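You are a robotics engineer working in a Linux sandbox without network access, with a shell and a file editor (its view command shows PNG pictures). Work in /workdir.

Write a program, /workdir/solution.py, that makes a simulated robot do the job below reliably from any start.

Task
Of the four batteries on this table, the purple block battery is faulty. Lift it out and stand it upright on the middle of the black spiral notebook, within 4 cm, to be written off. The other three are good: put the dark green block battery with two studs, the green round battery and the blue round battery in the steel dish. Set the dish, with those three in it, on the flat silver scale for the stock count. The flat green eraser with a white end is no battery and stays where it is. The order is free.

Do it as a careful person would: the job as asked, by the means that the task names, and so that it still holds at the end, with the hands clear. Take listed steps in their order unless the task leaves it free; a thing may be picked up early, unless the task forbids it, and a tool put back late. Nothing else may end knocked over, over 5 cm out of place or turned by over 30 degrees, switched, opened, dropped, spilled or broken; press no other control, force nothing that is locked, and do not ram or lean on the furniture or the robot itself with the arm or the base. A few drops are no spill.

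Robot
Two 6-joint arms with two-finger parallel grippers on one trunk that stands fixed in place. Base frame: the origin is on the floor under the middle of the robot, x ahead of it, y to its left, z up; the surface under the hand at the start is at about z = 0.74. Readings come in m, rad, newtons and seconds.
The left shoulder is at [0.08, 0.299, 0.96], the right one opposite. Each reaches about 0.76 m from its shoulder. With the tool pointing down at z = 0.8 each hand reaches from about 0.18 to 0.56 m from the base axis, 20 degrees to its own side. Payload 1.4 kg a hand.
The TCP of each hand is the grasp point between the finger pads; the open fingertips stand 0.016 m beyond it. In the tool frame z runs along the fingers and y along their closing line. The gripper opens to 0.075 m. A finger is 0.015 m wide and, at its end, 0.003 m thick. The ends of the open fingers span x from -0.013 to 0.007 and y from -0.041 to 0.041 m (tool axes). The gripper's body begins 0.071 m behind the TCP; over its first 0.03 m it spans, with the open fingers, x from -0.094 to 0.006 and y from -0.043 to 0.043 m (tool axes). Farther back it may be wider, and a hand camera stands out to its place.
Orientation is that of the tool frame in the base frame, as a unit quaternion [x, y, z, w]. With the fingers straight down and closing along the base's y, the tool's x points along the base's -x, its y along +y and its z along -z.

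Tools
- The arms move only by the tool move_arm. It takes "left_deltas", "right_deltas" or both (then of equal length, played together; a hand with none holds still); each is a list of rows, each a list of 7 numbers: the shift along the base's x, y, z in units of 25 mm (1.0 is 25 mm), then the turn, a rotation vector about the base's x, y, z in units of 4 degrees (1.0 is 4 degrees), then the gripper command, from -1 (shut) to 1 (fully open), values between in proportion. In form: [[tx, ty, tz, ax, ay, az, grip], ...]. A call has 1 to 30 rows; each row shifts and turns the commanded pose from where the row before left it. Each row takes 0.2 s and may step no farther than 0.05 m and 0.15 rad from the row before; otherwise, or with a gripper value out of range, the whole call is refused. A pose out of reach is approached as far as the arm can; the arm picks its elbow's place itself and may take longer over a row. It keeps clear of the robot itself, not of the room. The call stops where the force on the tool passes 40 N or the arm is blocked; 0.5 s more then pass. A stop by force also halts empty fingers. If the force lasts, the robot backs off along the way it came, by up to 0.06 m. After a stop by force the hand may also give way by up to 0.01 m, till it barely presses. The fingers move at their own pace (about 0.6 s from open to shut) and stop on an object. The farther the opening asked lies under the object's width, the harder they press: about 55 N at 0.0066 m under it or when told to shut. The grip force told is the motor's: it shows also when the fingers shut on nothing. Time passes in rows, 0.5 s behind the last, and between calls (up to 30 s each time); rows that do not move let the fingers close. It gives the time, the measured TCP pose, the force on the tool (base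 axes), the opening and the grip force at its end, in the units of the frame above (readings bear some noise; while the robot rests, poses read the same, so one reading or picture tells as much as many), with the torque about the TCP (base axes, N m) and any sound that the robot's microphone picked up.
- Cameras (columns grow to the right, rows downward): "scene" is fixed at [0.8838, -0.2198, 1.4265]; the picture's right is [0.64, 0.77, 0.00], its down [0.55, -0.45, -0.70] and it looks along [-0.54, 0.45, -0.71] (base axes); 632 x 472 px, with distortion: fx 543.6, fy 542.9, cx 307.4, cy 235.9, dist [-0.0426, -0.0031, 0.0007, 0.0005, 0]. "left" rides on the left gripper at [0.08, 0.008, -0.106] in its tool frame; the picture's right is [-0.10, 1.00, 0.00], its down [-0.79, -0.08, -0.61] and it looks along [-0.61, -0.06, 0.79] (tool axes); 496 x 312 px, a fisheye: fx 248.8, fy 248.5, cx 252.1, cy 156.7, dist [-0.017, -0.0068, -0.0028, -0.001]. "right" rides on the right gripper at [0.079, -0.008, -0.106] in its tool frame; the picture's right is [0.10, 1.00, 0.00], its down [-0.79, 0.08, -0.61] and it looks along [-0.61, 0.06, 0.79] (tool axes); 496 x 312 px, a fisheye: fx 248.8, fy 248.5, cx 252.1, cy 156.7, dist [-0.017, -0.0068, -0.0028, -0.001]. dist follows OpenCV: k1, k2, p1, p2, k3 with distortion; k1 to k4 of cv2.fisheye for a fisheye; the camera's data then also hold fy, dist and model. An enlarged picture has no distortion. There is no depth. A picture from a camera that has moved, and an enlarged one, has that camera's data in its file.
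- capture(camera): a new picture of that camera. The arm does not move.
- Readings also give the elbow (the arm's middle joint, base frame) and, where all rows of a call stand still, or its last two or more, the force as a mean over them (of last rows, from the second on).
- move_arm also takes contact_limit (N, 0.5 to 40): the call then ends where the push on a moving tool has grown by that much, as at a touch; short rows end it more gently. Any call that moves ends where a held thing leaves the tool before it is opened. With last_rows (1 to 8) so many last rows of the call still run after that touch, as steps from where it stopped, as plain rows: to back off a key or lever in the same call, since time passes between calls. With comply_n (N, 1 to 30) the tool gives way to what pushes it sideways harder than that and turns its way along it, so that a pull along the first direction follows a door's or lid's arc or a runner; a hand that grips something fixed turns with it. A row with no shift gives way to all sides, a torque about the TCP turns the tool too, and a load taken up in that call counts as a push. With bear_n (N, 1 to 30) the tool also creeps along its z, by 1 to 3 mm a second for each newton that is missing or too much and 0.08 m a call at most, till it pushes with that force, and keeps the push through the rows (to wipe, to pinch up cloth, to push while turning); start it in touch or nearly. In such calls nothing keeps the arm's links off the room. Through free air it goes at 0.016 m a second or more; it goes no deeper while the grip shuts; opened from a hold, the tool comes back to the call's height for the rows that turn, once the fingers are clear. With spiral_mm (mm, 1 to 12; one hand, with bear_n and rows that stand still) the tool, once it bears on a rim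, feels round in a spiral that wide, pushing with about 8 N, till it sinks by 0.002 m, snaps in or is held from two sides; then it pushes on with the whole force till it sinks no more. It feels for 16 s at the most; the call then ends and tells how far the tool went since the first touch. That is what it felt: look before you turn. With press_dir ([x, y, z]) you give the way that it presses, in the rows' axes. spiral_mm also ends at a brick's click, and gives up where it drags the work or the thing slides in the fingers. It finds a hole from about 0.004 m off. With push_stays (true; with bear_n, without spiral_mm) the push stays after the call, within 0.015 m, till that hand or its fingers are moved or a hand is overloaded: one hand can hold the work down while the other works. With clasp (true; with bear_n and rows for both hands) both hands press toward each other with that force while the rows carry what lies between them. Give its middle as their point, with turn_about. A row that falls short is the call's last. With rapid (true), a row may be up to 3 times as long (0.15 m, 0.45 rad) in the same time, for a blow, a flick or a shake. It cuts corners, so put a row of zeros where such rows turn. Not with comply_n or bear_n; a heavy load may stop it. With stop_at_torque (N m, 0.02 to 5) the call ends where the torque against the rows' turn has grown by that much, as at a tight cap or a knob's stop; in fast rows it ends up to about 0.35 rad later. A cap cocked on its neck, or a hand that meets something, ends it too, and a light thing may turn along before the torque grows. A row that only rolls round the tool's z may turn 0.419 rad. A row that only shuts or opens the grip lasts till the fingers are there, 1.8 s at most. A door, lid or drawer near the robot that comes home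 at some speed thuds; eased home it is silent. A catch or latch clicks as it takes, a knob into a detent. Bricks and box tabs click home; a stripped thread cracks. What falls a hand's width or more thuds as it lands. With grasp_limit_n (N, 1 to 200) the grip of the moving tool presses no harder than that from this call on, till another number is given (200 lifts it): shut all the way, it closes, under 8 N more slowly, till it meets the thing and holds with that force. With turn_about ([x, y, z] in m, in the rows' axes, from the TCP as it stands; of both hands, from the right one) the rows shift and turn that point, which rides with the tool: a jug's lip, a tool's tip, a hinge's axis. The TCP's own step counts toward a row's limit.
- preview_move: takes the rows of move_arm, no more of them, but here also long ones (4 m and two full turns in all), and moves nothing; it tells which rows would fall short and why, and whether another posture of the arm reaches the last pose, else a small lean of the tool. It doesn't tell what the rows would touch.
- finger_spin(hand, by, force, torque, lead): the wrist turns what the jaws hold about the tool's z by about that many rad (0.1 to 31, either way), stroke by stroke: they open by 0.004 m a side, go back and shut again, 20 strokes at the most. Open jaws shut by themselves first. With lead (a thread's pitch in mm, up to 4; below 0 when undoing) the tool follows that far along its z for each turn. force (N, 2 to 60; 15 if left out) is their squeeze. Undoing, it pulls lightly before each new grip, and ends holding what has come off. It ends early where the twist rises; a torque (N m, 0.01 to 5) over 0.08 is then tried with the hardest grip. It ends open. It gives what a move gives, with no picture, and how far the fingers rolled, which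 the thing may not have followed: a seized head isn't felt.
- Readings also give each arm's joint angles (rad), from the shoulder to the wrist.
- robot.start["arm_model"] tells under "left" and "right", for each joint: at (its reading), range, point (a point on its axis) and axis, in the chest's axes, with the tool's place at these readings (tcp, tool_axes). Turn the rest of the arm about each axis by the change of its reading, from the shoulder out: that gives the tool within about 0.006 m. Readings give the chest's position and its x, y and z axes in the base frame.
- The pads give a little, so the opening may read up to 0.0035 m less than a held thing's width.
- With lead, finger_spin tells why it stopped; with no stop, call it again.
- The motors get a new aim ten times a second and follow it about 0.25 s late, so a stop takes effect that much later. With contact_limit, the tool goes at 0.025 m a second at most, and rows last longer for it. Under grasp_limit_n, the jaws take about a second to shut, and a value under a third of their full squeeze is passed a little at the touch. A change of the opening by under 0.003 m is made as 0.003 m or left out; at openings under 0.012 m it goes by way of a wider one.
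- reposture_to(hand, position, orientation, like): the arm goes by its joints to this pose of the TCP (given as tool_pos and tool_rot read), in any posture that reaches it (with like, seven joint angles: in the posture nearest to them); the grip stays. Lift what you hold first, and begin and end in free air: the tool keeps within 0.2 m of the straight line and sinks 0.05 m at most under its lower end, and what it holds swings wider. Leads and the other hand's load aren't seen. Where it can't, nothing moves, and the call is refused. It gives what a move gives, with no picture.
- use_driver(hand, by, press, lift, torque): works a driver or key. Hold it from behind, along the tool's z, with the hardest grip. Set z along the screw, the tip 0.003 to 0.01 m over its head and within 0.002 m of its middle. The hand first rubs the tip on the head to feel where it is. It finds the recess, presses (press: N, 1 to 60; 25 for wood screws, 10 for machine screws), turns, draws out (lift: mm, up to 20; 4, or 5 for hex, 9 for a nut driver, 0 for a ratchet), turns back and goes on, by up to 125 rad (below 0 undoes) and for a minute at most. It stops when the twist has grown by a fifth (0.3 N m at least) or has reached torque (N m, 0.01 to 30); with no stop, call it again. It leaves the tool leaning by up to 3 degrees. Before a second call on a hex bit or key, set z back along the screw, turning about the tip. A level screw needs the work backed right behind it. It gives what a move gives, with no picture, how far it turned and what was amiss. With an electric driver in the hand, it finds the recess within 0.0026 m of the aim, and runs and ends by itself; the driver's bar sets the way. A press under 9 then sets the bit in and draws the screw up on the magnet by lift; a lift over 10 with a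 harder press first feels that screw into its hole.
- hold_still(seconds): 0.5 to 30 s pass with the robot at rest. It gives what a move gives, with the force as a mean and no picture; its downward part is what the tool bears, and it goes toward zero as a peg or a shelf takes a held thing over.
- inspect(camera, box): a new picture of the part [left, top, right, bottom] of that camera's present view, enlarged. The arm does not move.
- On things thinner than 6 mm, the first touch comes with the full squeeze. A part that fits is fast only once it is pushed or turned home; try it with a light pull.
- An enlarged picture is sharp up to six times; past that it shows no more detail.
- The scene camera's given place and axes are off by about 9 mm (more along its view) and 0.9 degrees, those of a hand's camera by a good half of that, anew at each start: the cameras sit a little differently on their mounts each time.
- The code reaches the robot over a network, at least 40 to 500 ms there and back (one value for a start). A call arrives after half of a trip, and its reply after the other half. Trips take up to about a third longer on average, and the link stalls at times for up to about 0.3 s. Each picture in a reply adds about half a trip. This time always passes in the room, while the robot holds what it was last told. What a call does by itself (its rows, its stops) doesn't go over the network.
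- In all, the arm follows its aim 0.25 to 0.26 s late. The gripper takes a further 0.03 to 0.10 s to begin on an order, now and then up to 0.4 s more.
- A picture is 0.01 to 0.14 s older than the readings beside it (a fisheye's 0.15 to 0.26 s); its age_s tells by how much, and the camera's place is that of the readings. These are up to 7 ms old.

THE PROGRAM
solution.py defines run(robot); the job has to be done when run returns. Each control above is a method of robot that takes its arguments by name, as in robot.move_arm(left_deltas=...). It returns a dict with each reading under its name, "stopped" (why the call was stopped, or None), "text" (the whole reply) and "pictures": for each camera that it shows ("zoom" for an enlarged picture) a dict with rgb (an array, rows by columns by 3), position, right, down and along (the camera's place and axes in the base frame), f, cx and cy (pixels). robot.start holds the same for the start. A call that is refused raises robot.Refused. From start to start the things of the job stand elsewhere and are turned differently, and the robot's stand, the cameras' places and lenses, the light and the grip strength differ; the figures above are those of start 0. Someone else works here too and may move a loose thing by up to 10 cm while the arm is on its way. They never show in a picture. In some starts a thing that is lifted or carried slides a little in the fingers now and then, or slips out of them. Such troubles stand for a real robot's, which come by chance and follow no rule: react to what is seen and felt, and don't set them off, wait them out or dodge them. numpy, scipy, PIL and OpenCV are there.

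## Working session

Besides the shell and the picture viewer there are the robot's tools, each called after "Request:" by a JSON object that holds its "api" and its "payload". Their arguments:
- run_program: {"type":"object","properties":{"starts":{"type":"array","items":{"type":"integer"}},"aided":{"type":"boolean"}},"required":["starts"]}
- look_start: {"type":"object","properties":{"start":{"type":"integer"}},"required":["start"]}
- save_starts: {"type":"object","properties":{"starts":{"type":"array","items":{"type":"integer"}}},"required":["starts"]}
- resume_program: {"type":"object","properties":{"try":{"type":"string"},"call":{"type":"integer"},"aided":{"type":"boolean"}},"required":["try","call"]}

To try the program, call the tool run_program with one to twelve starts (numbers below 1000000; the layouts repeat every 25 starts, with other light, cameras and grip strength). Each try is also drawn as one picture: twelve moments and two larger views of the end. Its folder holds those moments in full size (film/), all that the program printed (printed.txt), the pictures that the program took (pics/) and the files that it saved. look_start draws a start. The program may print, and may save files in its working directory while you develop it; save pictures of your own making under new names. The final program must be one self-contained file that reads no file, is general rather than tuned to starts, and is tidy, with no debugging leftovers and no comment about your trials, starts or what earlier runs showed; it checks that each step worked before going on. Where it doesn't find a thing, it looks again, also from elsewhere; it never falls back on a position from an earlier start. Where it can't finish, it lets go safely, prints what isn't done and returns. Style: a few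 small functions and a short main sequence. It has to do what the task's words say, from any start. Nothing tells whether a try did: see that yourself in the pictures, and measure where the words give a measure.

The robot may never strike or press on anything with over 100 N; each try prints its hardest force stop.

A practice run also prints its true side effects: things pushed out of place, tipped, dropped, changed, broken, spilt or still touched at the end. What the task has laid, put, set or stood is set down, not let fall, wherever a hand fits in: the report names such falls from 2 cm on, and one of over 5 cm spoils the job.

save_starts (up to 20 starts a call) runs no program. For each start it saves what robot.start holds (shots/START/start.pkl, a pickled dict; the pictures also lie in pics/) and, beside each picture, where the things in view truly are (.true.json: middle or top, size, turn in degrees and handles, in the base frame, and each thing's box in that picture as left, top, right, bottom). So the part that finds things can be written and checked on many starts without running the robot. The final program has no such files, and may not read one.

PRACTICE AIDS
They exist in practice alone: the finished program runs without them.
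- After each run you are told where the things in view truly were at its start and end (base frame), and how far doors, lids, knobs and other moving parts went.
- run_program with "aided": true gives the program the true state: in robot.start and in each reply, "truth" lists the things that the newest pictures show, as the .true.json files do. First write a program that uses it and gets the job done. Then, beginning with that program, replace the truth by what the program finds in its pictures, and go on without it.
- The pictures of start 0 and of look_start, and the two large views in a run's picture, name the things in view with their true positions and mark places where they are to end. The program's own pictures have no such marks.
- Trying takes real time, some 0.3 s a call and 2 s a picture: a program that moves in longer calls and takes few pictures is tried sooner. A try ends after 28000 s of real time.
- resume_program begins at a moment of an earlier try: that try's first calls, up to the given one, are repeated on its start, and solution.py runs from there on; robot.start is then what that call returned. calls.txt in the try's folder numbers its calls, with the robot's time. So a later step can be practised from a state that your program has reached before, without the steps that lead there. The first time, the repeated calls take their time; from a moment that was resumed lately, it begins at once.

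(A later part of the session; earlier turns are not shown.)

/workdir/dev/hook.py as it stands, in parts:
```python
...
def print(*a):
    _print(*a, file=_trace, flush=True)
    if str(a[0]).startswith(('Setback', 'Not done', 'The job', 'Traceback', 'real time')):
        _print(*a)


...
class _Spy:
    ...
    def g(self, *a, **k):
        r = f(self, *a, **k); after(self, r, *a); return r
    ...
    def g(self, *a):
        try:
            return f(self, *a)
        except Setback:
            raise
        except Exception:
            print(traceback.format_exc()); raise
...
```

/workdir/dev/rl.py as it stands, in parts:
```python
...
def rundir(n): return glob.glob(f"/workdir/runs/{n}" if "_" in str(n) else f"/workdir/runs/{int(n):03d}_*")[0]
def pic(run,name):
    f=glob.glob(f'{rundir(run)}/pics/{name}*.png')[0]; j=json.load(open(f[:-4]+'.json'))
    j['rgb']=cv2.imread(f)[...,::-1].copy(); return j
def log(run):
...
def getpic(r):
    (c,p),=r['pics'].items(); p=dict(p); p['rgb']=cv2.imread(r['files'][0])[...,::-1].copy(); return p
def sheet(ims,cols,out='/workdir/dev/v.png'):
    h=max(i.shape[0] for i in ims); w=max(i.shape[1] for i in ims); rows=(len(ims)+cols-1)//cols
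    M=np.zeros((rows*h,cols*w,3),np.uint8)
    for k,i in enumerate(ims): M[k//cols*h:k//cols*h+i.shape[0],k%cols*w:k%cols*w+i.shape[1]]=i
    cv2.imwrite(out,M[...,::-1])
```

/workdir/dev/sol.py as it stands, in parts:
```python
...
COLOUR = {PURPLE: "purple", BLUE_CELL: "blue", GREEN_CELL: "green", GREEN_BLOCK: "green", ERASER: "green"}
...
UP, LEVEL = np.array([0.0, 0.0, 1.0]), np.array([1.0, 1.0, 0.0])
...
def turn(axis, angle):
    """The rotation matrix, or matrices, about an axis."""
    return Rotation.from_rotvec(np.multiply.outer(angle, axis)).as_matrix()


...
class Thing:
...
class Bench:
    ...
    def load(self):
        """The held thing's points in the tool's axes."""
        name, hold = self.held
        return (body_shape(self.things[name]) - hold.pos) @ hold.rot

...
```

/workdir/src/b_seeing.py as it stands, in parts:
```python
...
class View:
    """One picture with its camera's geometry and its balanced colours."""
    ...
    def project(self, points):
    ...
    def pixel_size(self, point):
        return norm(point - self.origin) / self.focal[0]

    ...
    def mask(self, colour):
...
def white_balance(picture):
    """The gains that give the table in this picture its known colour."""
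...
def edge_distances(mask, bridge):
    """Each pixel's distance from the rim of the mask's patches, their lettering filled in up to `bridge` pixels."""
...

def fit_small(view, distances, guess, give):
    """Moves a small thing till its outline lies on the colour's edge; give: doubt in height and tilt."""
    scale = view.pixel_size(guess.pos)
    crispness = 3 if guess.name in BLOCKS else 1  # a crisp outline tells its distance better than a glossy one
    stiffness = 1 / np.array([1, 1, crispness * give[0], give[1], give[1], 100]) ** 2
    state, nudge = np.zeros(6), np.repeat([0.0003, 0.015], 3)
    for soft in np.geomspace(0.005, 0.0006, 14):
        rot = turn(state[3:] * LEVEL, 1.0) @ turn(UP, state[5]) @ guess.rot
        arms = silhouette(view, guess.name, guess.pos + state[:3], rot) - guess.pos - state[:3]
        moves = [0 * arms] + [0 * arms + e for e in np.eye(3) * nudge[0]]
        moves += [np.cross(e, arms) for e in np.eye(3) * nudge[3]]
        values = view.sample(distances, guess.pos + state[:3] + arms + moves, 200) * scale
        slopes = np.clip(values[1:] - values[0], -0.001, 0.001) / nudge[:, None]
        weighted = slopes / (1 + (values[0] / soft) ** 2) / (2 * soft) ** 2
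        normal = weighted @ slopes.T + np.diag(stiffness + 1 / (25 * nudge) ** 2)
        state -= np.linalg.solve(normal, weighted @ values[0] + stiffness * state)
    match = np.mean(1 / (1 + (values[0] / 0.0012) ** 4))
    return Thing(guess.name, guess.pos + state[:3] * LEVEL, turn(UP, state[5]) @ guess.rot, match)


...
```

```bash
cd /workdir; cat > dev/t_release.py <<'EOF'
import pickle,glob,sys,numpy as np
rows=[]
for run in sorted(sum([glob.glob(f'runs/{p}*/log.pkl') for p in sys.argv[1:]],[])):
    L=pickle.load(open(run,'rb'))
    M=[(i+1,'left' if 'left_deltas' in k else 'right',k,r) for i,(n,k,r,_) in enumerate(L) if n=='move_arm']
    for j,(i,h,k,r) in enumerate(M[:-4]):
        if k.get('bear_n')==1:
            g0=k[h+'_deltas'][0][6]
            p=[np.array(m[3][h+'_tool_pos']) for m in M[j-2:j+5]]
            kind='grip' if g0>-1 else 'dish' if r[h+'_finger_gap']<0.008 else 'cell' if r[h+'_finger_gap']<0.0145 else 'block'
            from scipy.spatial.transform import Rotation as R
            lean=np.degrees(np.arccos(-R.from_quat(r[h+'_tool_rot']).as_matrix()[2,2]))
            rows.append((kind,run[5:17],i,lean,[(q[2]-p[2][2])*1000 for q in p[3:]],np.linalg.norm((p[3]-p[2])[:2])*1000,np.linalg.norm((p[4]-p[2])[:2])*1000,r[h+'_force'][2],'OOR'*('out of reach' in M[j+1][3]['text'])))
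for kind in ('grip','cell','block','dish'):
    a=[r for r in rows if r[0]==kind]; z=np.array([r[4] for r in a])
    print(kind,len(a))
    for q in (0,10,50,90,100): print('   pct',q,'dz',np.percentile(z,q,axis=0).round(1),'xy',np.percentile([r[5:7] for r in a],q,axis=0).round(1),'Fz',np.percentile([r[7] for r in a],q).round(1))
    for r in a:
        if r[8]: print('     ',r[1],r[2],'lean %.0f'%r[3],np.round(r[4],1),r[7])
EOF
python dev/t_release.py 012 014 015
```

```text
grip 87
   pct 0 dz [-1.3 -0.4 -0.1 -0.2] xy [0.1 0.1] Fz 0.8
   pct 10 dz [-0.9  1.5 27.8 53.6] xy [0.6 3. ] Fz 4.4
   pct 50 dz [-0.2 11.2 40.1 60.5] xy [2.6 6.5] Fz 5.4
   pct 90 dz [ 0.2 17.4 47.7 79.4] xy [7.1 8.8] Fz 6.1
   pct 100 dz [ 13.5  43.5  64.8 142.9] xy [12.3 10.1] Fz 7.3
      015_start227 129 lean 24 [ 0.  -0.1 -0.1 -0.2] 2.3
cell 76
   pct 0 dz [-3.9 -2.7 14.8 61.7] xy [0.1 1.3] Fz 2.4
   pct 10 dz [-0.7  0.7 18.3 74.5] xy [0.3 2.3] Fz 4.2
   pct 50 dz [ 0.2  1.6 27.2 78.8] xy [1.1 5.1] Fz 5.0
   pct 90 dz [ 1.3  5.3 34.8 85.6] xy [2.8 8.9] Fz 5.8
   pct 100 dz [ 2.1 12.4 40.4 94.8] xy [ 3.5 10.4] Fz 6.5
block 74
   pct 0 dz [-17.7 -18.2   3.8  31.9] xy [0.  2.7] Fz 3.4
   pct 10 dz [-10.7  -8.9  17.9  57.3] xy [0.2 6.1] Fz 3.9
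   pct 50 dz [-4.   2.7 32.1 62.1] xy [1.3 8.6] Fz 4.8
   pct 90 dz [ 1.  10.9 40.3 67.3] xy [ 4.1 14. ] Fz 5.3
   pct 100 dz [ 2.7 14.5 43.7 90. ] xy [10.3 19.4] Fz 6.2
      014_start214 172 lean 39 [ 0.8 -6.7 25.6 53.3] 4.7
      014_start219 76 lean 38 [ -0.4 -10.   17.9  61.8] 3.8
      015_start237 89 lean 49 [ 2.7 -8.9  3.8 31.9] 4.3
dish 37
   pct 0 dz [-4.1  0.9 24.1 49. ] xy [0.5 1.3] Fz 0.0
   pct 10 dz [-0.2 11.2 44.8 55.7] xy [1.5 2.9] Fz 0.8
   pct 50 dz [  1.1  15.   48.4 104.3] xy [5.7 4.6] Fz 1.3
   pct 90 dz [  2.5  18.7  50.3 150.4] xy [7.8 6.7] Fz 2.3
   pct 100 dz [  3.6  20.9  51.9 153.1] xy [10.8  9.2] Fz 4.2
      012_start113 204 lean 15 [-0.3 20.9 50.9 60.1] 1.1
      015_start238 201 lean 16 [-1.000e-01  2.020e+01  5.190e+01  1.429e+02] 1.0
```

```bash
cd /workdir; grep -n -E "^(Setback|PLAN blue|NO PLAN|LINE UP blue|CLOSE blue|GRIPPED blue)|OUT OF" runs/015_start227/trace.txt | sed -e 's/ battery//g' | awk '/OUT OF/{if(o++<1)print;next}{o=0;print}' | cut -c1-200 | head -60
```

```text
25:PLAN blue round right pos [ 0.281  -0.1401  0.7591] z [-0.04  0.2  -0.98] y [-0.98 -0.19  0.  ] gap 0.046 -> [ 0.4933 -0.0763  0.7731] z [-0.04  0.2  -0.98] y [-0.98 -0.19  0.  ] dish cost 0.8 0.3s
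92:PLAN blue round right pos [ 0.2813 -0.1416  0.7595] z [-0.08  0.4  -0.91] y [-0.98 -0.19  0.  ] gap 0.046 -> [ 0.5278 -0.0292  0.7735] z [ 0.4   0.08 -0.91] y [-0.19  0.98  0.  ] dish cost 1.5 0.3s
124:Setback: the blue round is 4 cm from where it was expected
146:PLAN blue round left pos [ 0.2801 -0.1355  0.7595] z [ 0.08 -0.4  -0.91] y [0.98 0.19 0.  ] gap 0.046 -> [ 0.4994 -0.0131  0.7735] z [ 0.18 -0.37 -0.91] y [0.9  0.44 0.  ] dish cost 1.5 0.3s
157:LINE UP blue round [ 0.2807 -0.1387  0.7471] yaw 108 m 0.81 offset [0.0081 0.0253 0.    ] mount [-0.0059 -0.003   0.0055]
158:PLAN blue round left pos [ 0.2797 -0.1356  0.7595] z [ 0.12 -0.39 -0.91] y [0.95 0.31 0.  ] gap 0.046 -> [ 0.499  -0.0133  0.7735] z [ 0.22 -0.34 -0.91] y [0.84 0.54 0.  ] dish cost 1.8 0.2s
165:CLOSE blue round [ 0.2807 -0.1387  0.7471] yaw 107 m 0.80 offset [0.0147 0.0292 0.    ]
177:CLOSE blue round [ 0.2807 -0.1387  0.7471] yaw 108 m 0.84 offset [0.0143 0.0312 0.    ]
188:Setback: the fingers did not close on the blue round
212:PLAN blue round left pos [ 0.2469 -0.0833  0.7591] z [-0.31 -0.48 -0.82] y [ 0.84 -0.55  0.  ] gap 0.046 -> [ 0.5021 -0.0184  0.7731] z [ 0.38 -0.43 -0.82] y [0.74 0.67 0.  ] dish cost 4.1 0.2s
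223:LINE UP blue round [ 0.2444 -0.0871  0.7471] yaw 64 m 0.88 offset [0.0202 0.0136 0.    ] mount [-0.006  -0.0041  0.0058]
224:PLAN blue round left pos [ 0.2458 -0.0842  0.7595] z [-0.18 -0.37 -0.91] y [ 0.9  -0.43  0.  ] gap 0.046 -> [0.528  0.0239 0.7735] z [ 0.4  -0.08 -0.91] y [0.19 0.98 0.  ] dish cost 3.8 0.2s
228:  #113 l n=2 d=[ 0.6  0.8 -8.8] g=0.23 12-> t=192.2 [0.2258, -0.098, 0.7931] F[-0.2, 0.7, 2.0] gap 0.0460  OUT OF REACH
234:CLOSE blue round [ 0.2444 -0.0871  0.7471] yaw 65 m 0.91 offset [0.0235 0.0125 0.    ]
235:  #119 l n=1 d=[-3.3  1.2  0. ] g=0.23 -> t=197.0 [0.2256, -0.0979, 0.7929] F[0.6, 1.1, 2.2] gap 0.0460  OUT OF REACH
252:CLOSE blue round [ 0.2444 -0.0871  0.7471] yaw 65 m 0.91 offset [0.0235 0.0128 0.    ]
253:  #136 l n=1 d=[-3.1  0.5  0. ] g=0.23 -> t=212.7 [0.2253, -0.0974, 0.7922] F[-0.4, 1.4, 0.9] gap 0.0460  OUT OF REACH
270:CLOSE blue round [ 0.2444 -0.0871  0.7471] yaw 65 m 0.91 offset [0.0233 0.0128 0.    ]
276:  #158 l n=6 d=[ -2.4  -0.  -25.8] g=0.23 12-> t=233.5 [0.2249, -0.097, 0.7913] F[-0.6, 0.9, 0.3] gap 0.0460  OUT OF REACH
282:Setback: the fingers do not get down round the blue round
309:PLAN blue round left pos [ 0.2469 -0.0833  0.7591] z [-0.31 -0.48 -0.82] y [ 0.84 -0.54  0.  ] gap 0.046 -> [ 0.5016 -0.0179  0.7731] z [ 0.38 -0.43 -0.82] y [0.74 0.67 0.  ] dish cost 4.1 0.2s
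318:LINE UP blue round [ 0.2444 -0.0871  0.7471] yaw 64 m 0.90 offset [0.0173 0.0128 0.    ] mount [-0.0066 -0.004   0.0057]
319:PLAN blue round left pos [ 0.2464 -0.083   0.7591] z [-0.25 -0.52 -0.82] y [ 0.9  -0.43  0.  ] gap 0.046 -> [0.5331 0.0232 0.7731] z [ 0.52 -0.25 -0.82] y [0.43 0.9  0.  ] dish cost 4.1 0.1s
326:CLOSE blue round [ 0.2444 -0.0871  0.7471] yaw 64 m 0.86 offset [0.0259 0.0169 0.    ]
328:  #186 l n=5 d=[ -0.7   0.3 -20.3] g=0.23 12-> t=276.7 [0.2206, -0.0999, 0.7834] F[0.5, -0.5, 3.0] gap 0.0460  OUT OF REACH
338:CLOSE blue round [ 0.2444 -0.0871  0.7471] yaw 65 m 0.86 offset [0.0257 0.0179 0.    ]
342:  #199 l n=4 d=[ -0.5   0.7 -19.4] g=0.23 12-> t=289.1 [0.2216, -0.1027, 0.7814] F[-0.1, 0.6, 1.7] gap 0.0460  OUT OF REACH
352:CLOSE blue round [ 0.2444 -0.0871  0.7471] yaw 64 m 0.86 offset [0.0269 0.0161 0.    ]
355:  #211 l n=5 d=[ -0.    0.4 -25. ] g=0.23 12-> t=300.7 [0.2202, -0.1013, 0.7852] F[-0.3, 0.9, 2.1] gap 0.0460  OUT OF REACH
361:Setback: the fingers do not get down round the blue round
388:PLAN blue round right pos [ 0.2455 -0.0855  0.7593] z [-0.14 -0.22 -0.97] y [-0.84  0.55  0.  ] gap 0.046 -> [ 0.4972 -0.0039  0.7733] z [-0.05  0.25 -0.97] y [0.98 0.21 0.  ] dish cost 4.6 0.2s
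400:LINE UP blue round [ 0.2444 -0.0872  0.7471] yaw 62 m 0.95 offset [ 0.0034 -0.0226  0.    ] mount [-0.0001  0.004   0.0042]
401:PLAN blue round right pos [ 0.2453 -0.0854  0.7593] z [-0.12 -0.23 -0.97] y [-0.89  0.46  0.  ] gap 0.046 -> [ 0.4983 -0.0109  0.7733] z [-0.08  0.25 -0.97] y [0.95 0.3  0.  ] dish cost 4.9 0.2s
408:CLOSE blue round [ 0.2444 -0.0872  0.7471] yaw 63 m 0.96 offset [ 0.005  -0.0219  0.    ]
415:GRIPPED blue round err [-0.0002  0.0028 -0.0034]
```

View /workdir/runs/015_start227/film.png

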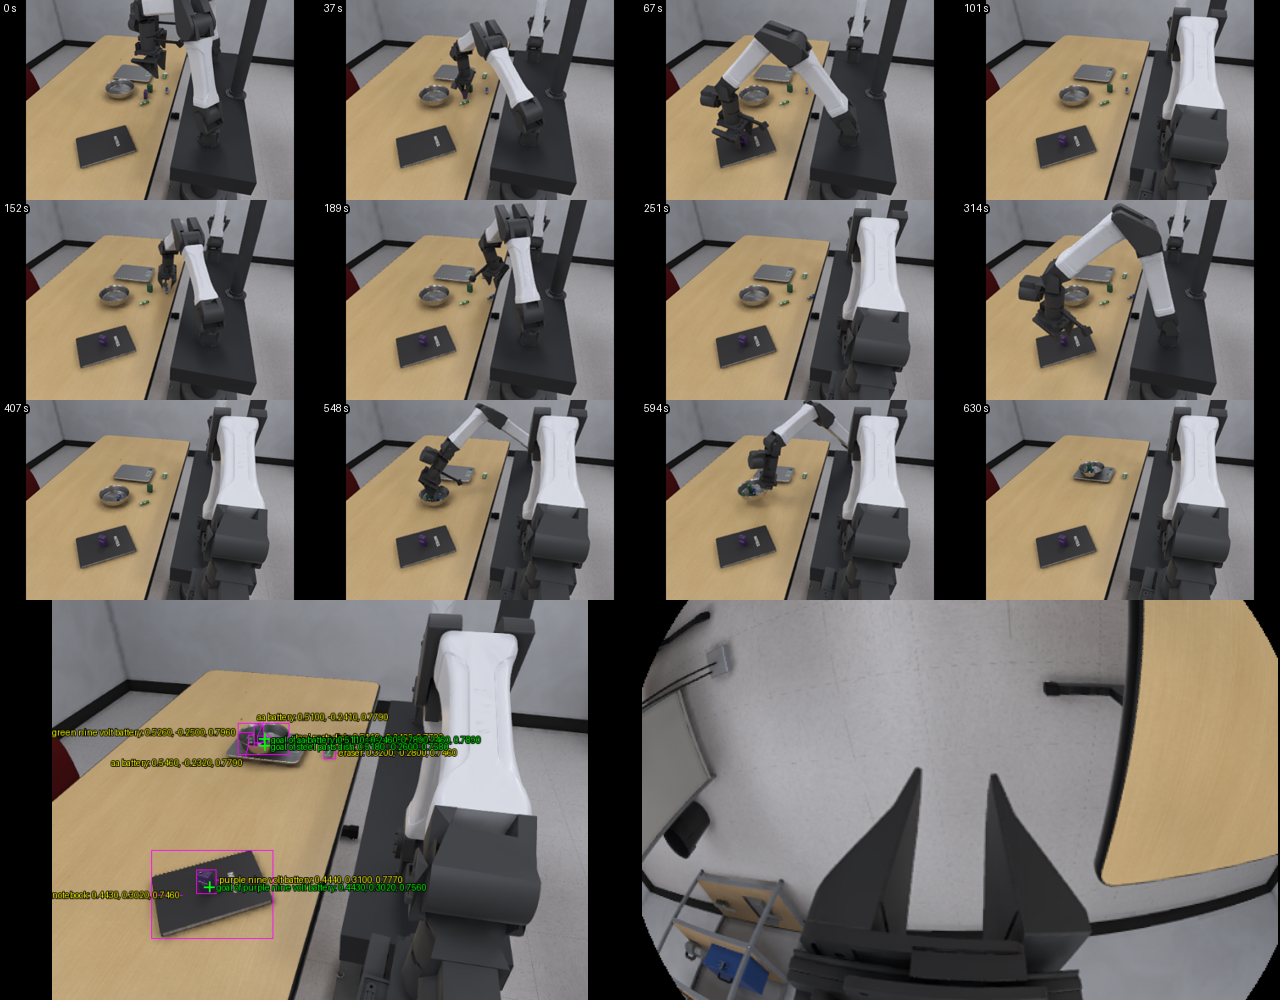

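```bash
cd /workdir; sed -n '158,189p' runs/015_start227/trace.txt | sed -e 's/ battery//g' | cut -c1-170; ls runs/015_start227/pics | sed -n '25,60p' | tr '\n' ' '; cat dev/t_show.py | head -30
```

```text
PLAN blue round left pos [ 0.2797 -0.1356  0.7595] z [ 0.12 -0.39 -0.91] y [0.95 0.31 0.  ] gap 0.046 -> [ 0.499  -0.0133  0.7735] z [ 0.22 -0.34 -0.91] y [0.84 0.54 0.  
  #70 l n=5 d=[  7.  -59.7   0. ] g=0.23 -> t=119.5 [0.2705, -0.1634, 0.8517] F[-2.5, 6.7, 0.4] gap 0.0458  
  #71 l n=6 d=[  1.1   2.5 -28. ] g=0.23 12-> t=121.5 [0.2729, -0.1654, 0.8286] F[0.4, 0.2, 2.2] gap 0.0458  
  #72 l n=6 d=[ -1.3   4.5 -28. ] g=0.23 12-> t=123.5 [0.2708, -0.1605, 0.7993] F[0.6, -0.9, 2.3] gap 0.0458  
  #73 l n=3 d=[  0.8  -0.4 -13.1] g=0.23 12-> t=124.9 [0.2711, -0.1613, 0.7856] F[1.4, -3.3, 0.0] gap 0.0458  
  #74 capture {'camera': 'left'}
  #75 inspect {'camera': 'left', 'box': [188, 32, 321, 165]}
CLOSE blue round [ 0.2807 -0.1387  0.7471] yaw 107 m 0.80 offset [0.0147 0.0292 0.    ]
  #76 l n=1 d=[-6.  -3.5  0. ] g=0.23 -> t=126.7 [0.2683, -0.1629, 0.785] F[1.1, -2.0, 0.2] gap 0.0458  
  #77 l n=1 d=[-3.2 -1.9  0. ] g=0.23 -> t=127.7 [0.2635, -0.1649, 0.7838] F[0.7, 0.7, 1.2] gap 0.0458  
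  #78 l n=4 d=[  1.6   0.1 -18.3] g=0.23 12-> t=129.3 [0.2643, -0.1664, 0.769] F[0.5, 0.8, 4.1] gap 0.0458  
  #79 l n=12 d=[0. 0. 0.] g=0.23 B-> t=132.5 [0.2646, -0.1659, 0.7683] F[-1.1, 1.7, 6.5] gap 0.0458  
  #80 l n=12 d=[0. 0. 0.] g=0.23 B-> t=135.7 [0.2646, -0.1659, 0.7686] F[-0.6, 1.0, 5.6] gap 0.0458  
  #81 l n=2 d=[ 0.  -0.  17.6] g=0.23 -> t=136.8 [0.265, -0.1662, 0.7699] F[0.7, -2.1, -1.5] gap 0.0458  
  #82 l n=2 d=[-0.4  0.3 16.3] g=0.23 -> t=138.0 [0.2621, -0.1592, 0.7778] F[2.7, -6.5, -4.3] gap 0.0458  
  #83 l n=1 d=[ 2.5 -6.7  8.4] g=0.23 -> t=139.0 [0.2642, -0.1651, 0.7868] F[0.6, -2.3, -2.4] gap 0.0458  
  #84 l n=1 d=[0.9 0.3 0. ] g=0.23 -> t=140.0 [0.2656, -0.1646, 0.7865] F[-1.1, 2.0, -1.1] gap 0.0458  
  #85 capture {'camera': 'left'}
  #86 inspect {'camera': 'left', 'box': [188, 31, 320, 163]}
CLOSE blue round [ 0.2807 -0.1387  0.7471] yaw 108 m 0.84 offset [0.0143 0.0312 0.    ]
  #87 l n=1 d=[-0.2 -2.2  0. ] g=0.23 -> t=141.9 [0.2659, -0.1687, 0.7897] F[-1.7, 3.4, -0.7] gap 0.0458  
  #88 l n=5 d=[ -0.5   1.9 -24.2] g=0.23 12-> t=143.6 [0.2674, -0.1726, 0.7798] F[0.5, 0.0, 1.3] gap 0.0458  
  #89 l n=4 d=[ -2.    5.8 -14.3] g=0.23 12-> t=145.2 [0.2663, -0.1682, 0.7691] F[0.2, -0.8, 4.4] gap 0.0458  
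  #90 l n=12 d=[0. 0. 0.] g=0.23 B-> t=148.4 [0.2658, -0.1682, 0.7683] F[-1.1, 0.2, 7.1] gap 0.0458  
  #91 l n=12 d=[0. 0. 0.] g=0.23 B-> t=151.6 [0.2659, -0.1682, 0.7685] F[0.1, 0.3, 6.0] gap 0.0458  
  #92 l n=2 d=[0. 0. 0.] g=-1.00 -> t=153.0 [0.2613, -0.1708, 0.7683] F[-3.2, 4.1, 5.4] gap 0.0000  
  #93 l n=2 d=[0. 0. 0.] g=-0.38 -> t=154.4 [0.2654, -0.1712, 0.7685] F[-2.1, 4.7, 4.6] gap 0.0230  
  #94 l n=2 d=[-0.  0. 25.] g=-0.38 -> t=155.6 [0.2617, -0.1623, 0.7693] F[-1.7, 0.2, -2.8] gap 0.0230  
  #95 l n=3 d=[ 3.7 -8.9 30. ] g=-0.38 -> t=156.9 [0.2658, -0.1689, 0.7974] F[1.1, -1.5, -2.6] gap 0.0230  
  #96 l n=4 d=[-0.4 -2.3 52.6] g=-0.38 -> t=158.5 [0.267, -0.1721, 0.8494] F[-0.1, -0.5, -2.3] gap 0.0230  
Setback: the fingers did not close on the blue round
  #97 l n=19 d=[175.9 553.3  46.5] g=-0.38 -> t=163.3 [0.4456, 0.3781, 0.902] F[4.5, 1.4, -0.3] gap 0.0230  
019_left.json 019_left.png 020_zoom.json 020_zoom.png 035_left.json 035_left.png 052_scene.json 052_scene.png 053_zoom.json 053_zoom.png 054_zoom.json 054_zoom.png 055_zoom.json 055_zoom.png 056_zoom.json 056_zoom.png 057_zoom.json 057_zoom.png 060_right.json 060_right.png 061_zoom.json 061_zoom.png 062_zoom.json 062_zoom.png 065_scene.json 065_scene.png 066_zoom.json 066_zoom.png 067_zoom.json 067_zoom.png 068_zoom.json 068_zoom.png 069_zoom.json 069_zoom.png 070_zoom.json 070_zoom.png """t_show.py run call call ...: pictures with colour masks."""
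from rl import *
run=sys.argv[1]; L=log(run); ims=[]
gains={c:S.white_balance(pic(run,'000_'+c)) for c in('scene','left','right')}; print(gains)
for i in map(int,sys.argv[2:]):
    n,k,r=L[i-1]; p=getpic(r); v=S.View(p,gains[k['camera']]); im=p['rgb'].copy()
    for c,col in(('green',(255,0,0)),('blue',(255,255,0)),('purple',(0,255,0))):
        cv2.drawContours(im,cv2.findContours(v.mask(c),cv2.RETR_LIST,cv2.CHAIN_APPROX_NONE)[0],-1,col,1)
    cv2.putText(im,str(i),(3,15),0,.5,(255,0,0),1); ims.append(im)
sheet(ims,3)
```

```bash
cd /workdir/dev; python t_show.py 015_start227 74 75 85 86 >/dev/null; cd ..; grep -h -E "^GRIPPED (blue|green) round" runs/01[245]*/trace.txt | sed -E 's/.*\[(.*)\]/\1/' | awk '{print $3}' | sort -g | tr '\n' ' '
```

```text
-0.0064 -0.0063 -0.0062 -0.0053 -0.0052 -0.005 -0.0046 -0.0038 -0.0034 -0.0034 -0.0034 -0.0033 -0.0032 -0.0031 -0.0031 -0.0031 -0.003 -0.0028 -0.0028 -0.0028 -0.0027 -0.0027 -0.0027 -0.0026 -0.0026 -0.0025 -0.0025 -0.0025 -0.0022 -0.0022 -0.0022 -0.0021 -0.002 -0.0019 -0.0019 -0.0019 -0.0018 -0.0018 -0.0018 -0.0017 -0.0017 -0.0017 -0.0017 -0.0016 -0.0014 -0.0014 -0.0014 -0.0013 -0.0013 -0.0012 -0.0012 -0.0012 -0.0011 -0.001 -0.001 -0.0007 -0.0007 -0.0006 -0. 0. 0.0001 0.0002 0.0004 0.0006 0.0007 0.0007 0.0008 0.001 0.0011 0.0011 0.0013 0.0017 0.0024 0.0033 0.0035 0.0036 0.0037 0.0052 0.0069 
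```

View /workdir/dev/v.png

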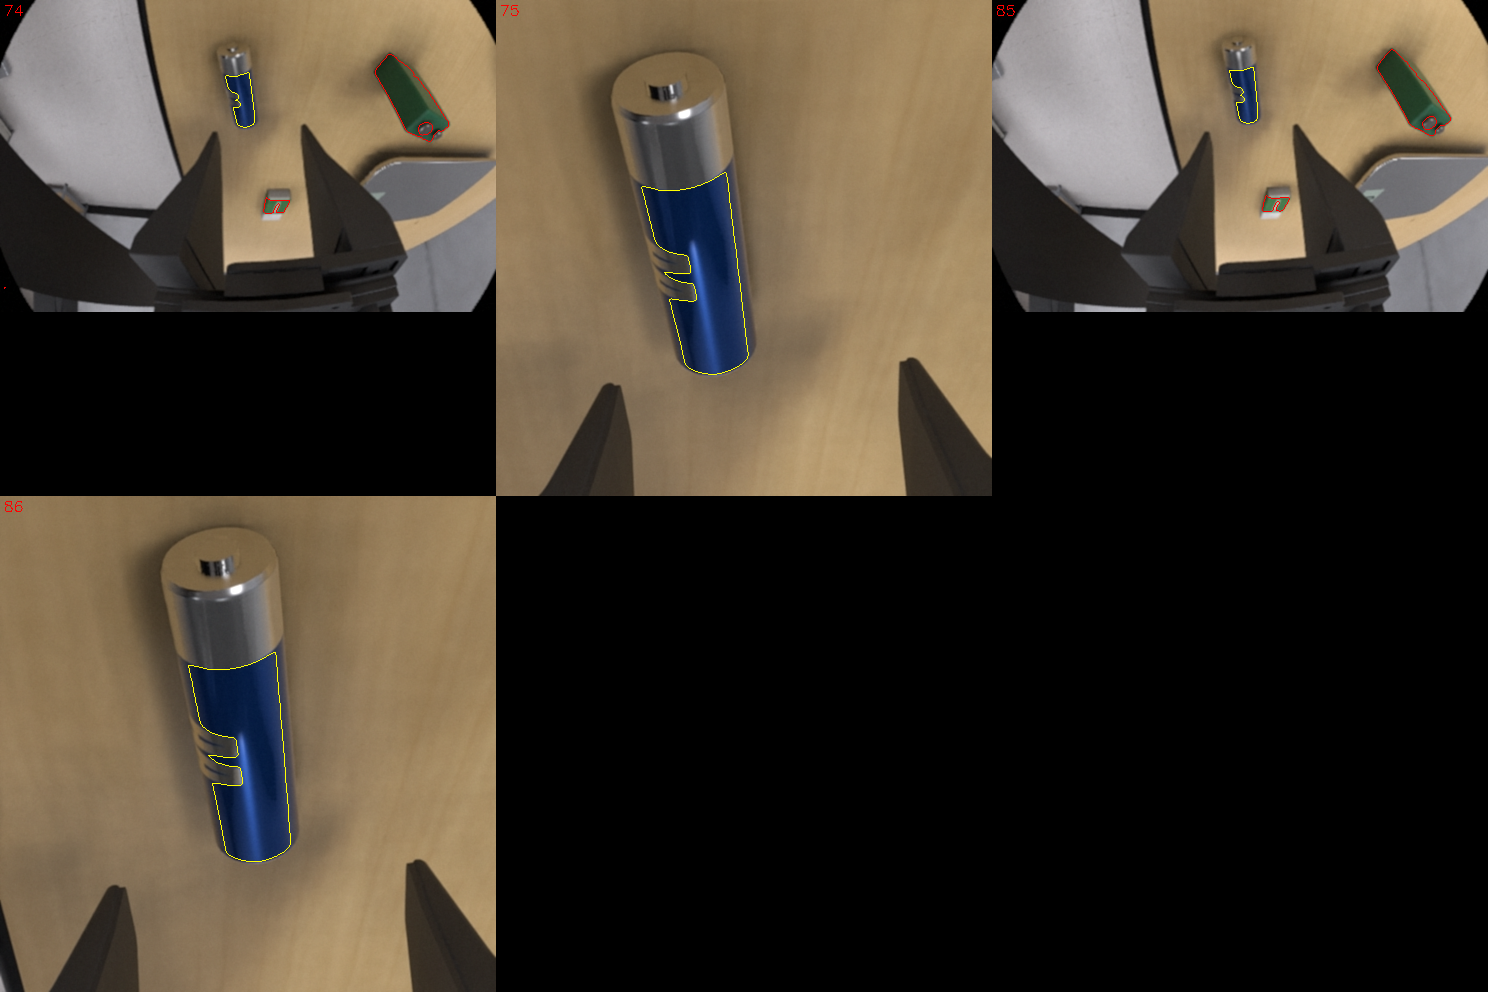

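```bash
cd /workdir/dev; cat rl.py; cat t_close.py
```

```text
"""Helpers to look at a logged run."""
import sys,glob,json,pickle,numpy as np,cv2
import sol as S
np.set_printoptions(precision=4,suppress=True,linewidth=200)
def rundir(n): return glob.glob(f"/workdir/runs/{n}" if "_" in str(n) else f"/workdir/runs/{int(n):03d}_*")[0]
def pic(run,name):
    f=glob.glob(f'{rundir(run)}/pics/{name}*.png')[0]; j=json.load(open(f[:-4]+'.json'))
    j['rgb']=cv2.imread(f)[...,::-1].copy(); return j
def log(run):
    L=pickle.load(open(rundir(run)+'/log.pkl','rb')); files=sorted(f for f in glob.glob(rundir(run)+'/pics/*.png') if '/000_' not in f); k=0; out=[]
    for name,kw,r,pics in L:
        r=dict(r)
        if pics:
            r['files']=[]
            for c in pics: r['files'].append(files[k]); k+=1
            r['pics']=pics
        out.append((name,kw,r))
    return out
def getpic(r):
    (c,p),=r['pics'].items(); p=dict(p); p['rgb']=cv2.imread(r['files'][0])[...,::-1].copy(); return p
def sheet(ims,cols,out='/workdir/dev/v.png'):
    h=max(i.shape[0] for i in ims); w=max(i.shape[1] for i in ims); rows=(len(ims)+cols-1)//cols
    M=np.zeros((rows*h,cols*w,3),np.uint8)
    for k,i in enumerate(ims): M[k//cols*h:k//cols*h+i.shape[0],k%cols*w:k%cols*w+i.shape[1]]=i
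    cv2.imwrite(out,M[...,::-1])
"""t_close.py pattern run...: the close pictures of a thing, with masks."""
from rl import *
import re
ims=[]
for run in sys.argv[2:]:
    L=log(run); gains={c:S.white_balance(pic(run,'000_'+c)) for c in('scene','left','right')}
    for line in open(rundir(run)+'/trace.txt'):
        m=re.match(r'  #(\d+) inspect',line)
        if m: i=int(m.group(1))
        if line.startswith('CLOSE '+sys.argv[1]):
            n,k,r=L[i-1]; p=getpic(r); v=S.View(p,gains[k['camera']]); im=np.clip(255*(p['rgb']/255)**.6,0,255).astype(np.uint8)
            for c,col in(('green',(255,0,0)),('blue',(255,255,0)),('purple',(0,255,0))):
                cv2.drawContours(im,cv2.findContours(v.mask(c),cv2.RETR_LIST,cv2.CHAIN_APPROX_NONE)[0],-1,col,1)
            cv2.putText(im,f'{run} {i} '+re.search(r' m [0-9.]+',line).group(0),(3,15),0,.5,(255,0,0),1); ims.append(im)
sheet(ims,3)
```

```bash
cd /workdir/dev; cat > t_cellgrip.py <<'EOF'
"""For each close look at a cell: its place by a fit with free height, against where the fingers then shut."""
from rl import *
import re,inspect
src=inspect.getsource(S.fit_small).replace('state[:3] * LEVEL','state[:3]').replace('def fit_small','def fit_free'); exec(src,S.__dict__)
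vec=lambda s:np.array(s.split(),float)
out=[]
for run in sorted(sum([glob.glob(f'/workdir/runs/{p}*') for p in sys.argv[1:]],[])):
    run=run.split('/')[-1]; L=log(run); gains={c:S.white_balance(pic(run,'000_'+c)) for c in('left','right')}
    for line in open(rundir(run)+'/trace.txt'):
        m=re.match(r'  #(\d+) inspect',line)
        if m: i=int(m.group(1))
        m=re.search(r'mount \[(.*?)\]',line)
        if m: mount=vec(m.group(1))
        m=re.match(r'CLOSE (\w+ round battery) \[(.*?)\] yaw (\S+) .*offset \[(.*?)\]',line)
        if m:
            name=m.group(1); n,k,r=L[i-1]; h=k['camera']; p=getpic(r); last=L[i-3][2]
            if h+'_tool_rot' not in last: continue
            R=S.Rotation.from_quat(last[h+'_tool_rot']).as_matrix()
            v=S.View(p,gains[h],R@mount); g=S.Thing(name,vec(m.group(2))-vec(m.group(4)),S.turn(S.UP,np.radians(float(m.group(3)))))
            d=S.edge_distances(v.mask(S.COLOUR[name]),0.003/v.pixel_size(g.pos))
            f=S.fit_free(v,d,g,(0.03,0.035))
            j=next((j for j in range(i,min(i+14,len(L))) if L[j][1].get('bear_n')==1),None)
            if j is None: continue
            e=L[j][2]; R=S.Rotation.from_quat(e[h+'_tool_rot']).as_matrix(); tip=np.array(e[h+'_tool_pos'])+R@[0,0,0.016]
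            lean=np.degrees(np.arccos(-R[2,2])); ax=f.rot[:,0]*np.sign(-f.rot[:,0]@R[:,0])
            low=min((np.array(e[h+'_tool_pos'])+R@[x,y,0.016])[2] for x in(-.007,.007) for y in(-.023,.023))
            gap=L[j+1][2].get(h+'_finger_gap')
            print(run,i,name[:5],h[0],'lean %3.0f'%(lean*np.sign(-R[2,0])),'m %.2f'%f.match,'seen dz %5.1f'%((f.pos[2]-g.pos[2])*1e3),'touch dz %5.1f'%((low-g.bottom)*1e3),'tip along %5.1f across %5.1f'%((tip-f.pos)@ax*1e3,(tip-f.pos)@np.cross(S.UP,ax)*1e3),'gap',gap)
            out.append(((f.pos[2]-g.pos[2])*1e3,(low-g.bottom)*1e3))
print(np.corrcoef(np.array(out).T))
EOF
python t_cellgrip.py 015 014 2>&1 | tail -60
```

```text
014_start206 54 green l lean  36 m 0.95 seen dz   5.6 touch dz   3.1 tip along  13.0 across   0.5 gap 0.0129
014_start206 151 blue  r lean -15 m 0.90 seen dz  -4.5 touch dz  -0.9 tip along  -0.8 across   2.5 gap 0.0129
014_start206 190 blue  l lean  35 m 0.97 seen dz  -4.4 touch dz   3.8 tip along  -0.3 across   0.9 gap 0.0129
014_start209 56 blue  r lean  12 m 0.91 seen dz -13.3 touch dz  -2.2 tip along  -3.4 across   2.9 gap 0.0132
014_start209 99 green r lean  12 m 0.98 seen dz  -1.2 touch dz  -1.8 tip along   2.4 across   4.4 gap 0.0132
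014_start211 78 blue  r lean   1 m 0.92 seen dz -12.7 touch dz  -0.1 tip along  -0.2 across   1.0 gap 0.0129
014_start211 121 green r lean  12 m 0.97 seen dz  -1.6 touch dz  -1.6 tip along   4.1 across  -0.6 gap 0.0129
014_start212 154 green r lean  24 m 0.97 seen dz   3.8 touch dz   0.4 tip along   6.5 across  -0.3 gap 0.013
014_start212 202 blue  r lean   1 m 0.90 seen dz  -8.8 touch dz  -0.3 tip along   2.3 across   0.9 gap 0.0132
014_start214 60 blue  l lean  25 m 0.94 seen dz  -3.5 touch dz   3.5 tip along   5.5 across  -1.1 gap 0.0129
014_start214 108 green l lean  24 m 0.96 seen dz   3.6 touch dz   0.4 tip along   7.2 across   0.5 gap 0.0129
014_start215 56 blue  r lean -15 m 0.93 seen dz  -6.7 touch dz  -1.2 tip along  -2.7 across  -0.2 gap 0.0133
014_start215 103 green l lean  24 m 0.97 seen dz   5.4 touch dz   1.8 tip along   5.2 across   3.3 gap 0.013
014_start216 58 blue  r lean  12 m 0.93 seen dz  -7.9 touch dz   2.4 tip along  -2.6 across  -2.6 gap 0.013
014_start216 100 green l lean -15 m 0.99 seen dz   3.5 touch dz   6.0 tip along   0.8 across  -1.1 gap 0.0132
014_start217 56 green r lean  24 m 0.96 seen dz  12.1 touch dz   7.2 tip along  11.8 across   1.1 gap 0.0129
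014_start217 103 blue  r lean -15 m 0.91 seen dz  -8.3 touch dz  -3.5 tip along  -2.1 across   1.0 gap 0.0129
014_start217 141 blue  r lean  35 m 0.98 seen dz  -9.2 touch dz   0.2 tip along  -3.7 across   0.7 gap 0.0129
014_start219 101 green r lean  36 m 0.95 seen dz   0.5 touch dz   0.4 tip along   7.2 across  -3.9 gap 0.0128
014_start219 151 blue  r lean -15 m 0.94 seen dz   0.5 touch dz   4.3 tip along  -1.4 across   1.0 gap 0.0488
014_start219 187 blue  l lean  35 m 0.81 seen dz  -1.3 touch dz   5.2 tip along   5.1 across   2.8 gap 0.0128
014_start222 18 blue  r lean  24 m 0.93 seen dz  -8.2 touch dz  -0.5 tip along  -1.3 across  -1.5 gap 0.0129
014_start222 100 green r lean  12 m 0.97 seen dz   2.8 touch dz  -0.0 tip along   4.4 across  -1.7 gap 0.0129
015_start224 102 green r lean -15 m 0.98 seen dz   0.5 touch dz   0.5 tip along  -0.0 across   2.6 gap 0.013
015_start224 139 green r lean  24 m 0.97 seen dz   4.0 touch dz   0.1 tip along   7.2 across   1.3 gap 0.0128
015_start224 185 blue  r lean -15 m 0.92 seen dz  -6.4 touch dz  -0.8 tip along  -1.9 across   2.0 gap 0.013
015_start224 220 blue  r lean  35 m 0.94 seen dz  -7.7 touch dz   0.5 tip along  -1.0 across   1.5 gap 0.0128
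015_start225 73 blue  l lean  24 m 0.93 seen dz -10.9 touch dz  -2.7 tip along  -2.3 across   1.9 gap 0.0129
015_start225 118 green l lean  24 m 0.96 seen dz  -1.4 touch dz  -2.7 tip along   2.8 across  -1.6 gap 0.0129
015_start227 75 blue  l lean  24 m 0.81 seen dz  -0.0 touch dz  11.1 tip along   3.3 across  -0.7 gap 0.0458
015_start227 86 blue  l lean  25 m 0.86 seen dz  -2.2 touch dz  11.0 tip along   2.2 across   0.0 gap 0.0
015_start227 118 blue  l lean  24 m 0.98 seen dz   5.2 touch dz  34.9 tip along   5.8 across   3.0 gap 0.046
015_start227 135 blue  l lean  24 m 0.98 seen dz   3.9 touch dz  34.2 tip along   4.3 across   2.3 gap 0.046
015_start227 152 blue  l lean  24 m 0.97 seen dz   4.8 touch dz  33.5 tip along   5.5 across   1.8 gap 0.046
015_start227 184 blue  l lean  35 m 0.91 seen dz   3.3 touch dz  23.6 tip along   7.1 across  -0.6 gap 0.046
015_start227 195 blue  l lean  35 m 0.95 seen dz   4.9 touch dz  22.8 tip along  10.2 across   1.9 gap 0.046
015_start227 208 blue  l lean  36 m 0.94 seen dz   6.0 touch dz  24.6 tip along  10.4 across   1.0 gap 0.046
015_start227 238 blue  r lean -15 m 0.98 seen dz  -4.4 touch dz  -0.7 tip along  -1.6 across  -0.6 gap 0.0132
015_start227 288 green l lean  24 m 0.98 seen dz   2.1 touch dz   2.3 tip along   6.1 across   1.4 gap 0.013
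015_start228 60 blue  r lean  12 m 0.88 seen dz  -9.8 touch dz   0.5 tip along  -3.3 across  -2.0 gap 0.0131
015_start228 104 green r lean  12 m 0.97 seen dz   3.1 touch dz   2.1 tip along   4.8 across  -3.4 gap 0.0131
015_start230 55 blue  l lean  -1 m 0.88 seen dz  -5.3 touch dz   1.0 tip along  -1.2 across   0.0 gap 0.0132
015_start230 100 green l lean  12 m 0.96 seen dz   0.1 touch dz  -0.3 tip along   0.9 across   0.5 gap 0.0132
015_start232 70 blue  l lean  12 m 0.84 seen dz  -5.4 touch dz   3.7 tip along  -1.5 across   0.1 gap 0.0129
015_start232 117 green l lean  12 m 0.97 seen dz  -1.0 touch dz   0.2 tip along   2.9 across  -4.2 gap 0.0129
015_start233 71 blue  l lean -16 m 0.90 seen dz  -2.9 touch dz   2.8 tip along  -2.5 across  -2.3 gap 0.0131
015_start233 114 green l lean  24 m 0.95 seen dz   2.7 touch dz   0.6 tip along   6.1 across   0.1 gap 0.0129
015_start235 91 blue  r lean   0 m 0.90 seen dz  -9.0 touch dz  -0.5 tip along  -2.6 across  -1.3 gap 0.0132
015_start235 136 green r lean  24 m 0.96 seen dz   1.2 touch dz  -0.6 tip along   1.0 across  -1.5 gap 0.013
015_start237 170 green r lean  24 m 0.97 seen dz   3.9 touch dz   0.7 tip along   6.9 across  -0.4 gap 0.0129
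015_start237 217 blue  r lean -15 m 0.92 seen dz  -4.4 touch dz   0.8 tip along  -1.6 across  -0.1 gap 0.0132
015_start237 297 blue  r lean  24 m 0.94 seen dz -15.1 touch dz  -0.7 tip along  -9.3 across  -1.6 gap 0.0129
015_start238 58 blue  l lean  12 m 0.90 seen dz  -9.3 touch dz  -0.4 tip along  -1.3 across   5.0 gap 0.013
015_start238 102 green l lean   0 m 0.97 seen dz  -3.5 touch dz  -0.0 tip along   0.4 across  -1.7 gap 0.0133
015_start243 78 blue  l lean  24 m 0.94 seen dz  -7.5 touch dz   0.1 tip along  -2.7 across   0.3 gap 0.0129
015_start243 130 green r lean  24 m 0.98 seen dz   1.2 touch dz   2.0 tip along   6.2 across   0.2 gap 0.0129
015_start245 73 blue  l lean  24 m 0.92 seen dz  -8.3 touch dz   0.9 tip along  -2.6 across   0.1 gap 0.013
015_start245 120 green l lean  24 m 0.95 seen dz   2.0 touch dz  -0.9 tip along   7.7 across   3.3 gap 0.013
[[1.    0.461]
 [0.461 1.   ]]
```

```bash
cd /workdir; ls runs/015_start227/film; python - <<'EOF'
import cv2,glob,numpy as np
fs=sorted(glob.glob('runs/015_start227/film/*.png'))
ims=[cv2.imread(fs[i]) for i in (3,4,5)]; print(ims[0].shape)
out=[cv2.resize(i[110:230,280:400],None,fx=4,fy=4,interpolation=cv2.INTER_CUBIC) for i in ims]
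cv2.imwrite('dev/v.png',np.hstack(out))
EOF
```

```text
00_0s.png
01_37s.png
02_67s.png
03_101s.png
04_152s.png
05_189s.png
06_251s.png
07_314s.png
08_407s.png
09_548s.png
10_594s.png
11_630s.png
(400, 640, 3)
```

View /workdir/dev/v.png

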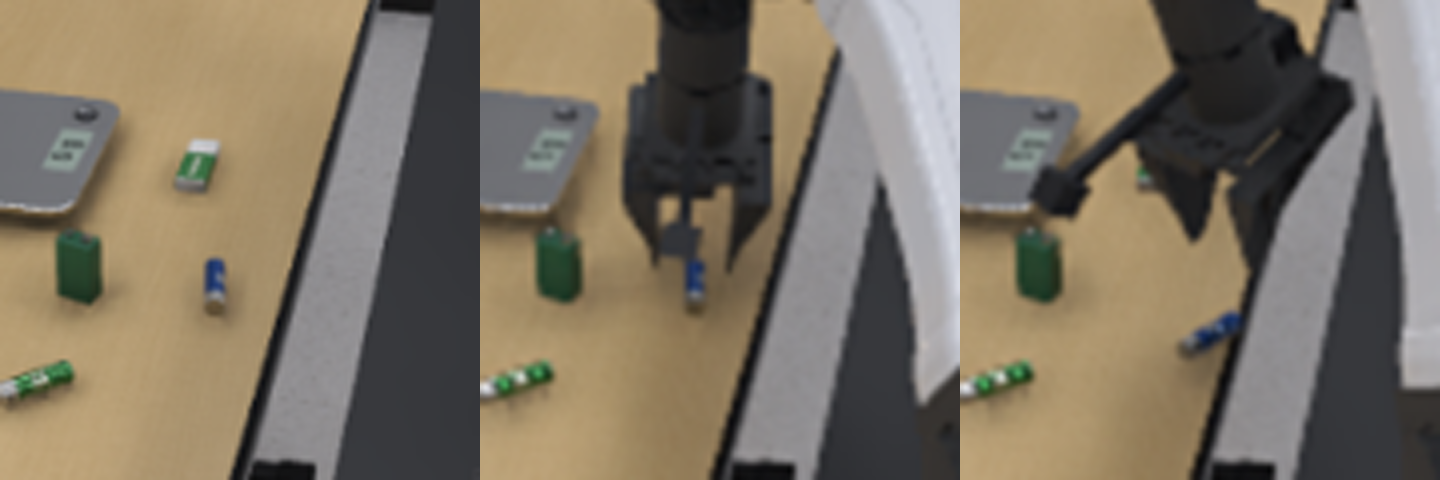

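```bash
cd /workdir/dev; python - <<'EOF'
from rl import *
run='015_start227'; L=log(run); p=pic(run,'052_scene'); v=S.View(p); print(p['rgb'].shape,p['position'],p['along'])
r=L[90][2]; R=S.Rotation.from_quat(r['left_tool_rot']).as_matrix(); tcp=np.array(r['left_tool_pos'])+[0.0143,0.0312,0]
print(R.round(2), r['left_joint angles'], r['left_wrist_torque'], r['left_force'])
im=cv2.imread(glob.glob(rundir(run)+'/film/04*')[0])[...,::-1]; H,W=p['rgb'].shape[:2]; s=400/H; x0=(640-W*s)/2
Z=10; crop=cv2.resize(im[140:200,300:365],None,fx=Z,fy=Z,interpolation=cv2.INTER_CUBIC).copy()
def mark(P,c):
    q=(v.project(np.array(P))+.5)*s+[x0,0]-[300,140]; cv2.circle(crop,tuple((q*Z).astype(int).tolist()),4,c,-1)
c=np.array([0.2807,-0.1387,0.7471]); ax=S.turn(S.UP,np.radians(108))[:,0]
for t in(-.019,0,.019): mark(c+t*ax,(255,255,0))
for y in(-.023,.023):
    mark(tcp+R@[0,y,0.016],(255,0,0)); mark(tcp+R@[0,y,0.016]-[0,0,.011],(0,255,0))
mark(tcp+R@[0.08,0.008,-0.106],(255,0,0))
sheet([crop],1)
for i in (72,77,78,79,88,89,90,91,92): print(i+1,L[i][2]['left_tool_pos'],L[i][2]['left_force'],L[i][2]['left_wrist_torque'],S.Rotation.from_quat(L[i][2]['left_tool_rot']).as_matrix()[2].round(3))
EOF
```

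```text
(472, 632, 3) [0.11, 0.8298, 1.3919] [0.1863, -0.7889, -0.5856]
[[-0.28  0.95  0.13]
 [ 0.87  0.31 -0.4 ]
 [-0.42 -0.   -0.91]] [1.148, 0.911, 0.0, 1.379, 0.426, 1.522, -0.099] [0.17, 0.09, 0.0] [0.1, 0.3, 6.0]
73 [0.2711, -0.1613, 0.7856] [1.4, -3.3, 0.0] [0.05, 0.09, -0.06] [-0.403 -0.002 -0.915]
78 [0.2643, -0.1664, 0.769] [0.5, 0.8, 4.1] [0.05, 0.13, 0.0] [-0.408  0.003 -0.913]
79 [0.2646, -0.1659, 0.7683] [-1.1, 1.7, 6.5] [0.17, 0.12, -0.02] [-0.408  0.003 -0.913]
80 [0.2646, -0.1659, 0.7686] [-0.6, 1.0, 5.6] [0.14, 0.15, 0.01] [-0.409  0.002 -0.913]
89 [0.2663, -0.1682, 0.7691] [0.2, -0.8, 4.4] [0.13, 0.07, 0.05] [-0.415 -0.002 -0.91 ]
90 [0.2658, -0.1682, 0.7683] [-1.1, 0.2, 7.1] [0.18, 0.16, -0.01] [-0.415 -0.002 -0.91 ]
91 [0.2659, -0.1682, 0.7685] [0.1, 0.3, 6.0] [0.17, 0.09, 0.0] [-0.415 -0.002 -0.91 ]
92 [0.2613, -0.1708, 0.7683] [-3.2, 4.1, 5.4] [0.06, -0.03, 0.03] [-0.418 -0.018 -0.908]
93 [0.2654, -0.1712, 0.7685] [-2.1, 4.7, 4.6] [-0.02, 0.04, 0.01] [-0.425 -0.009 -0.905]
```

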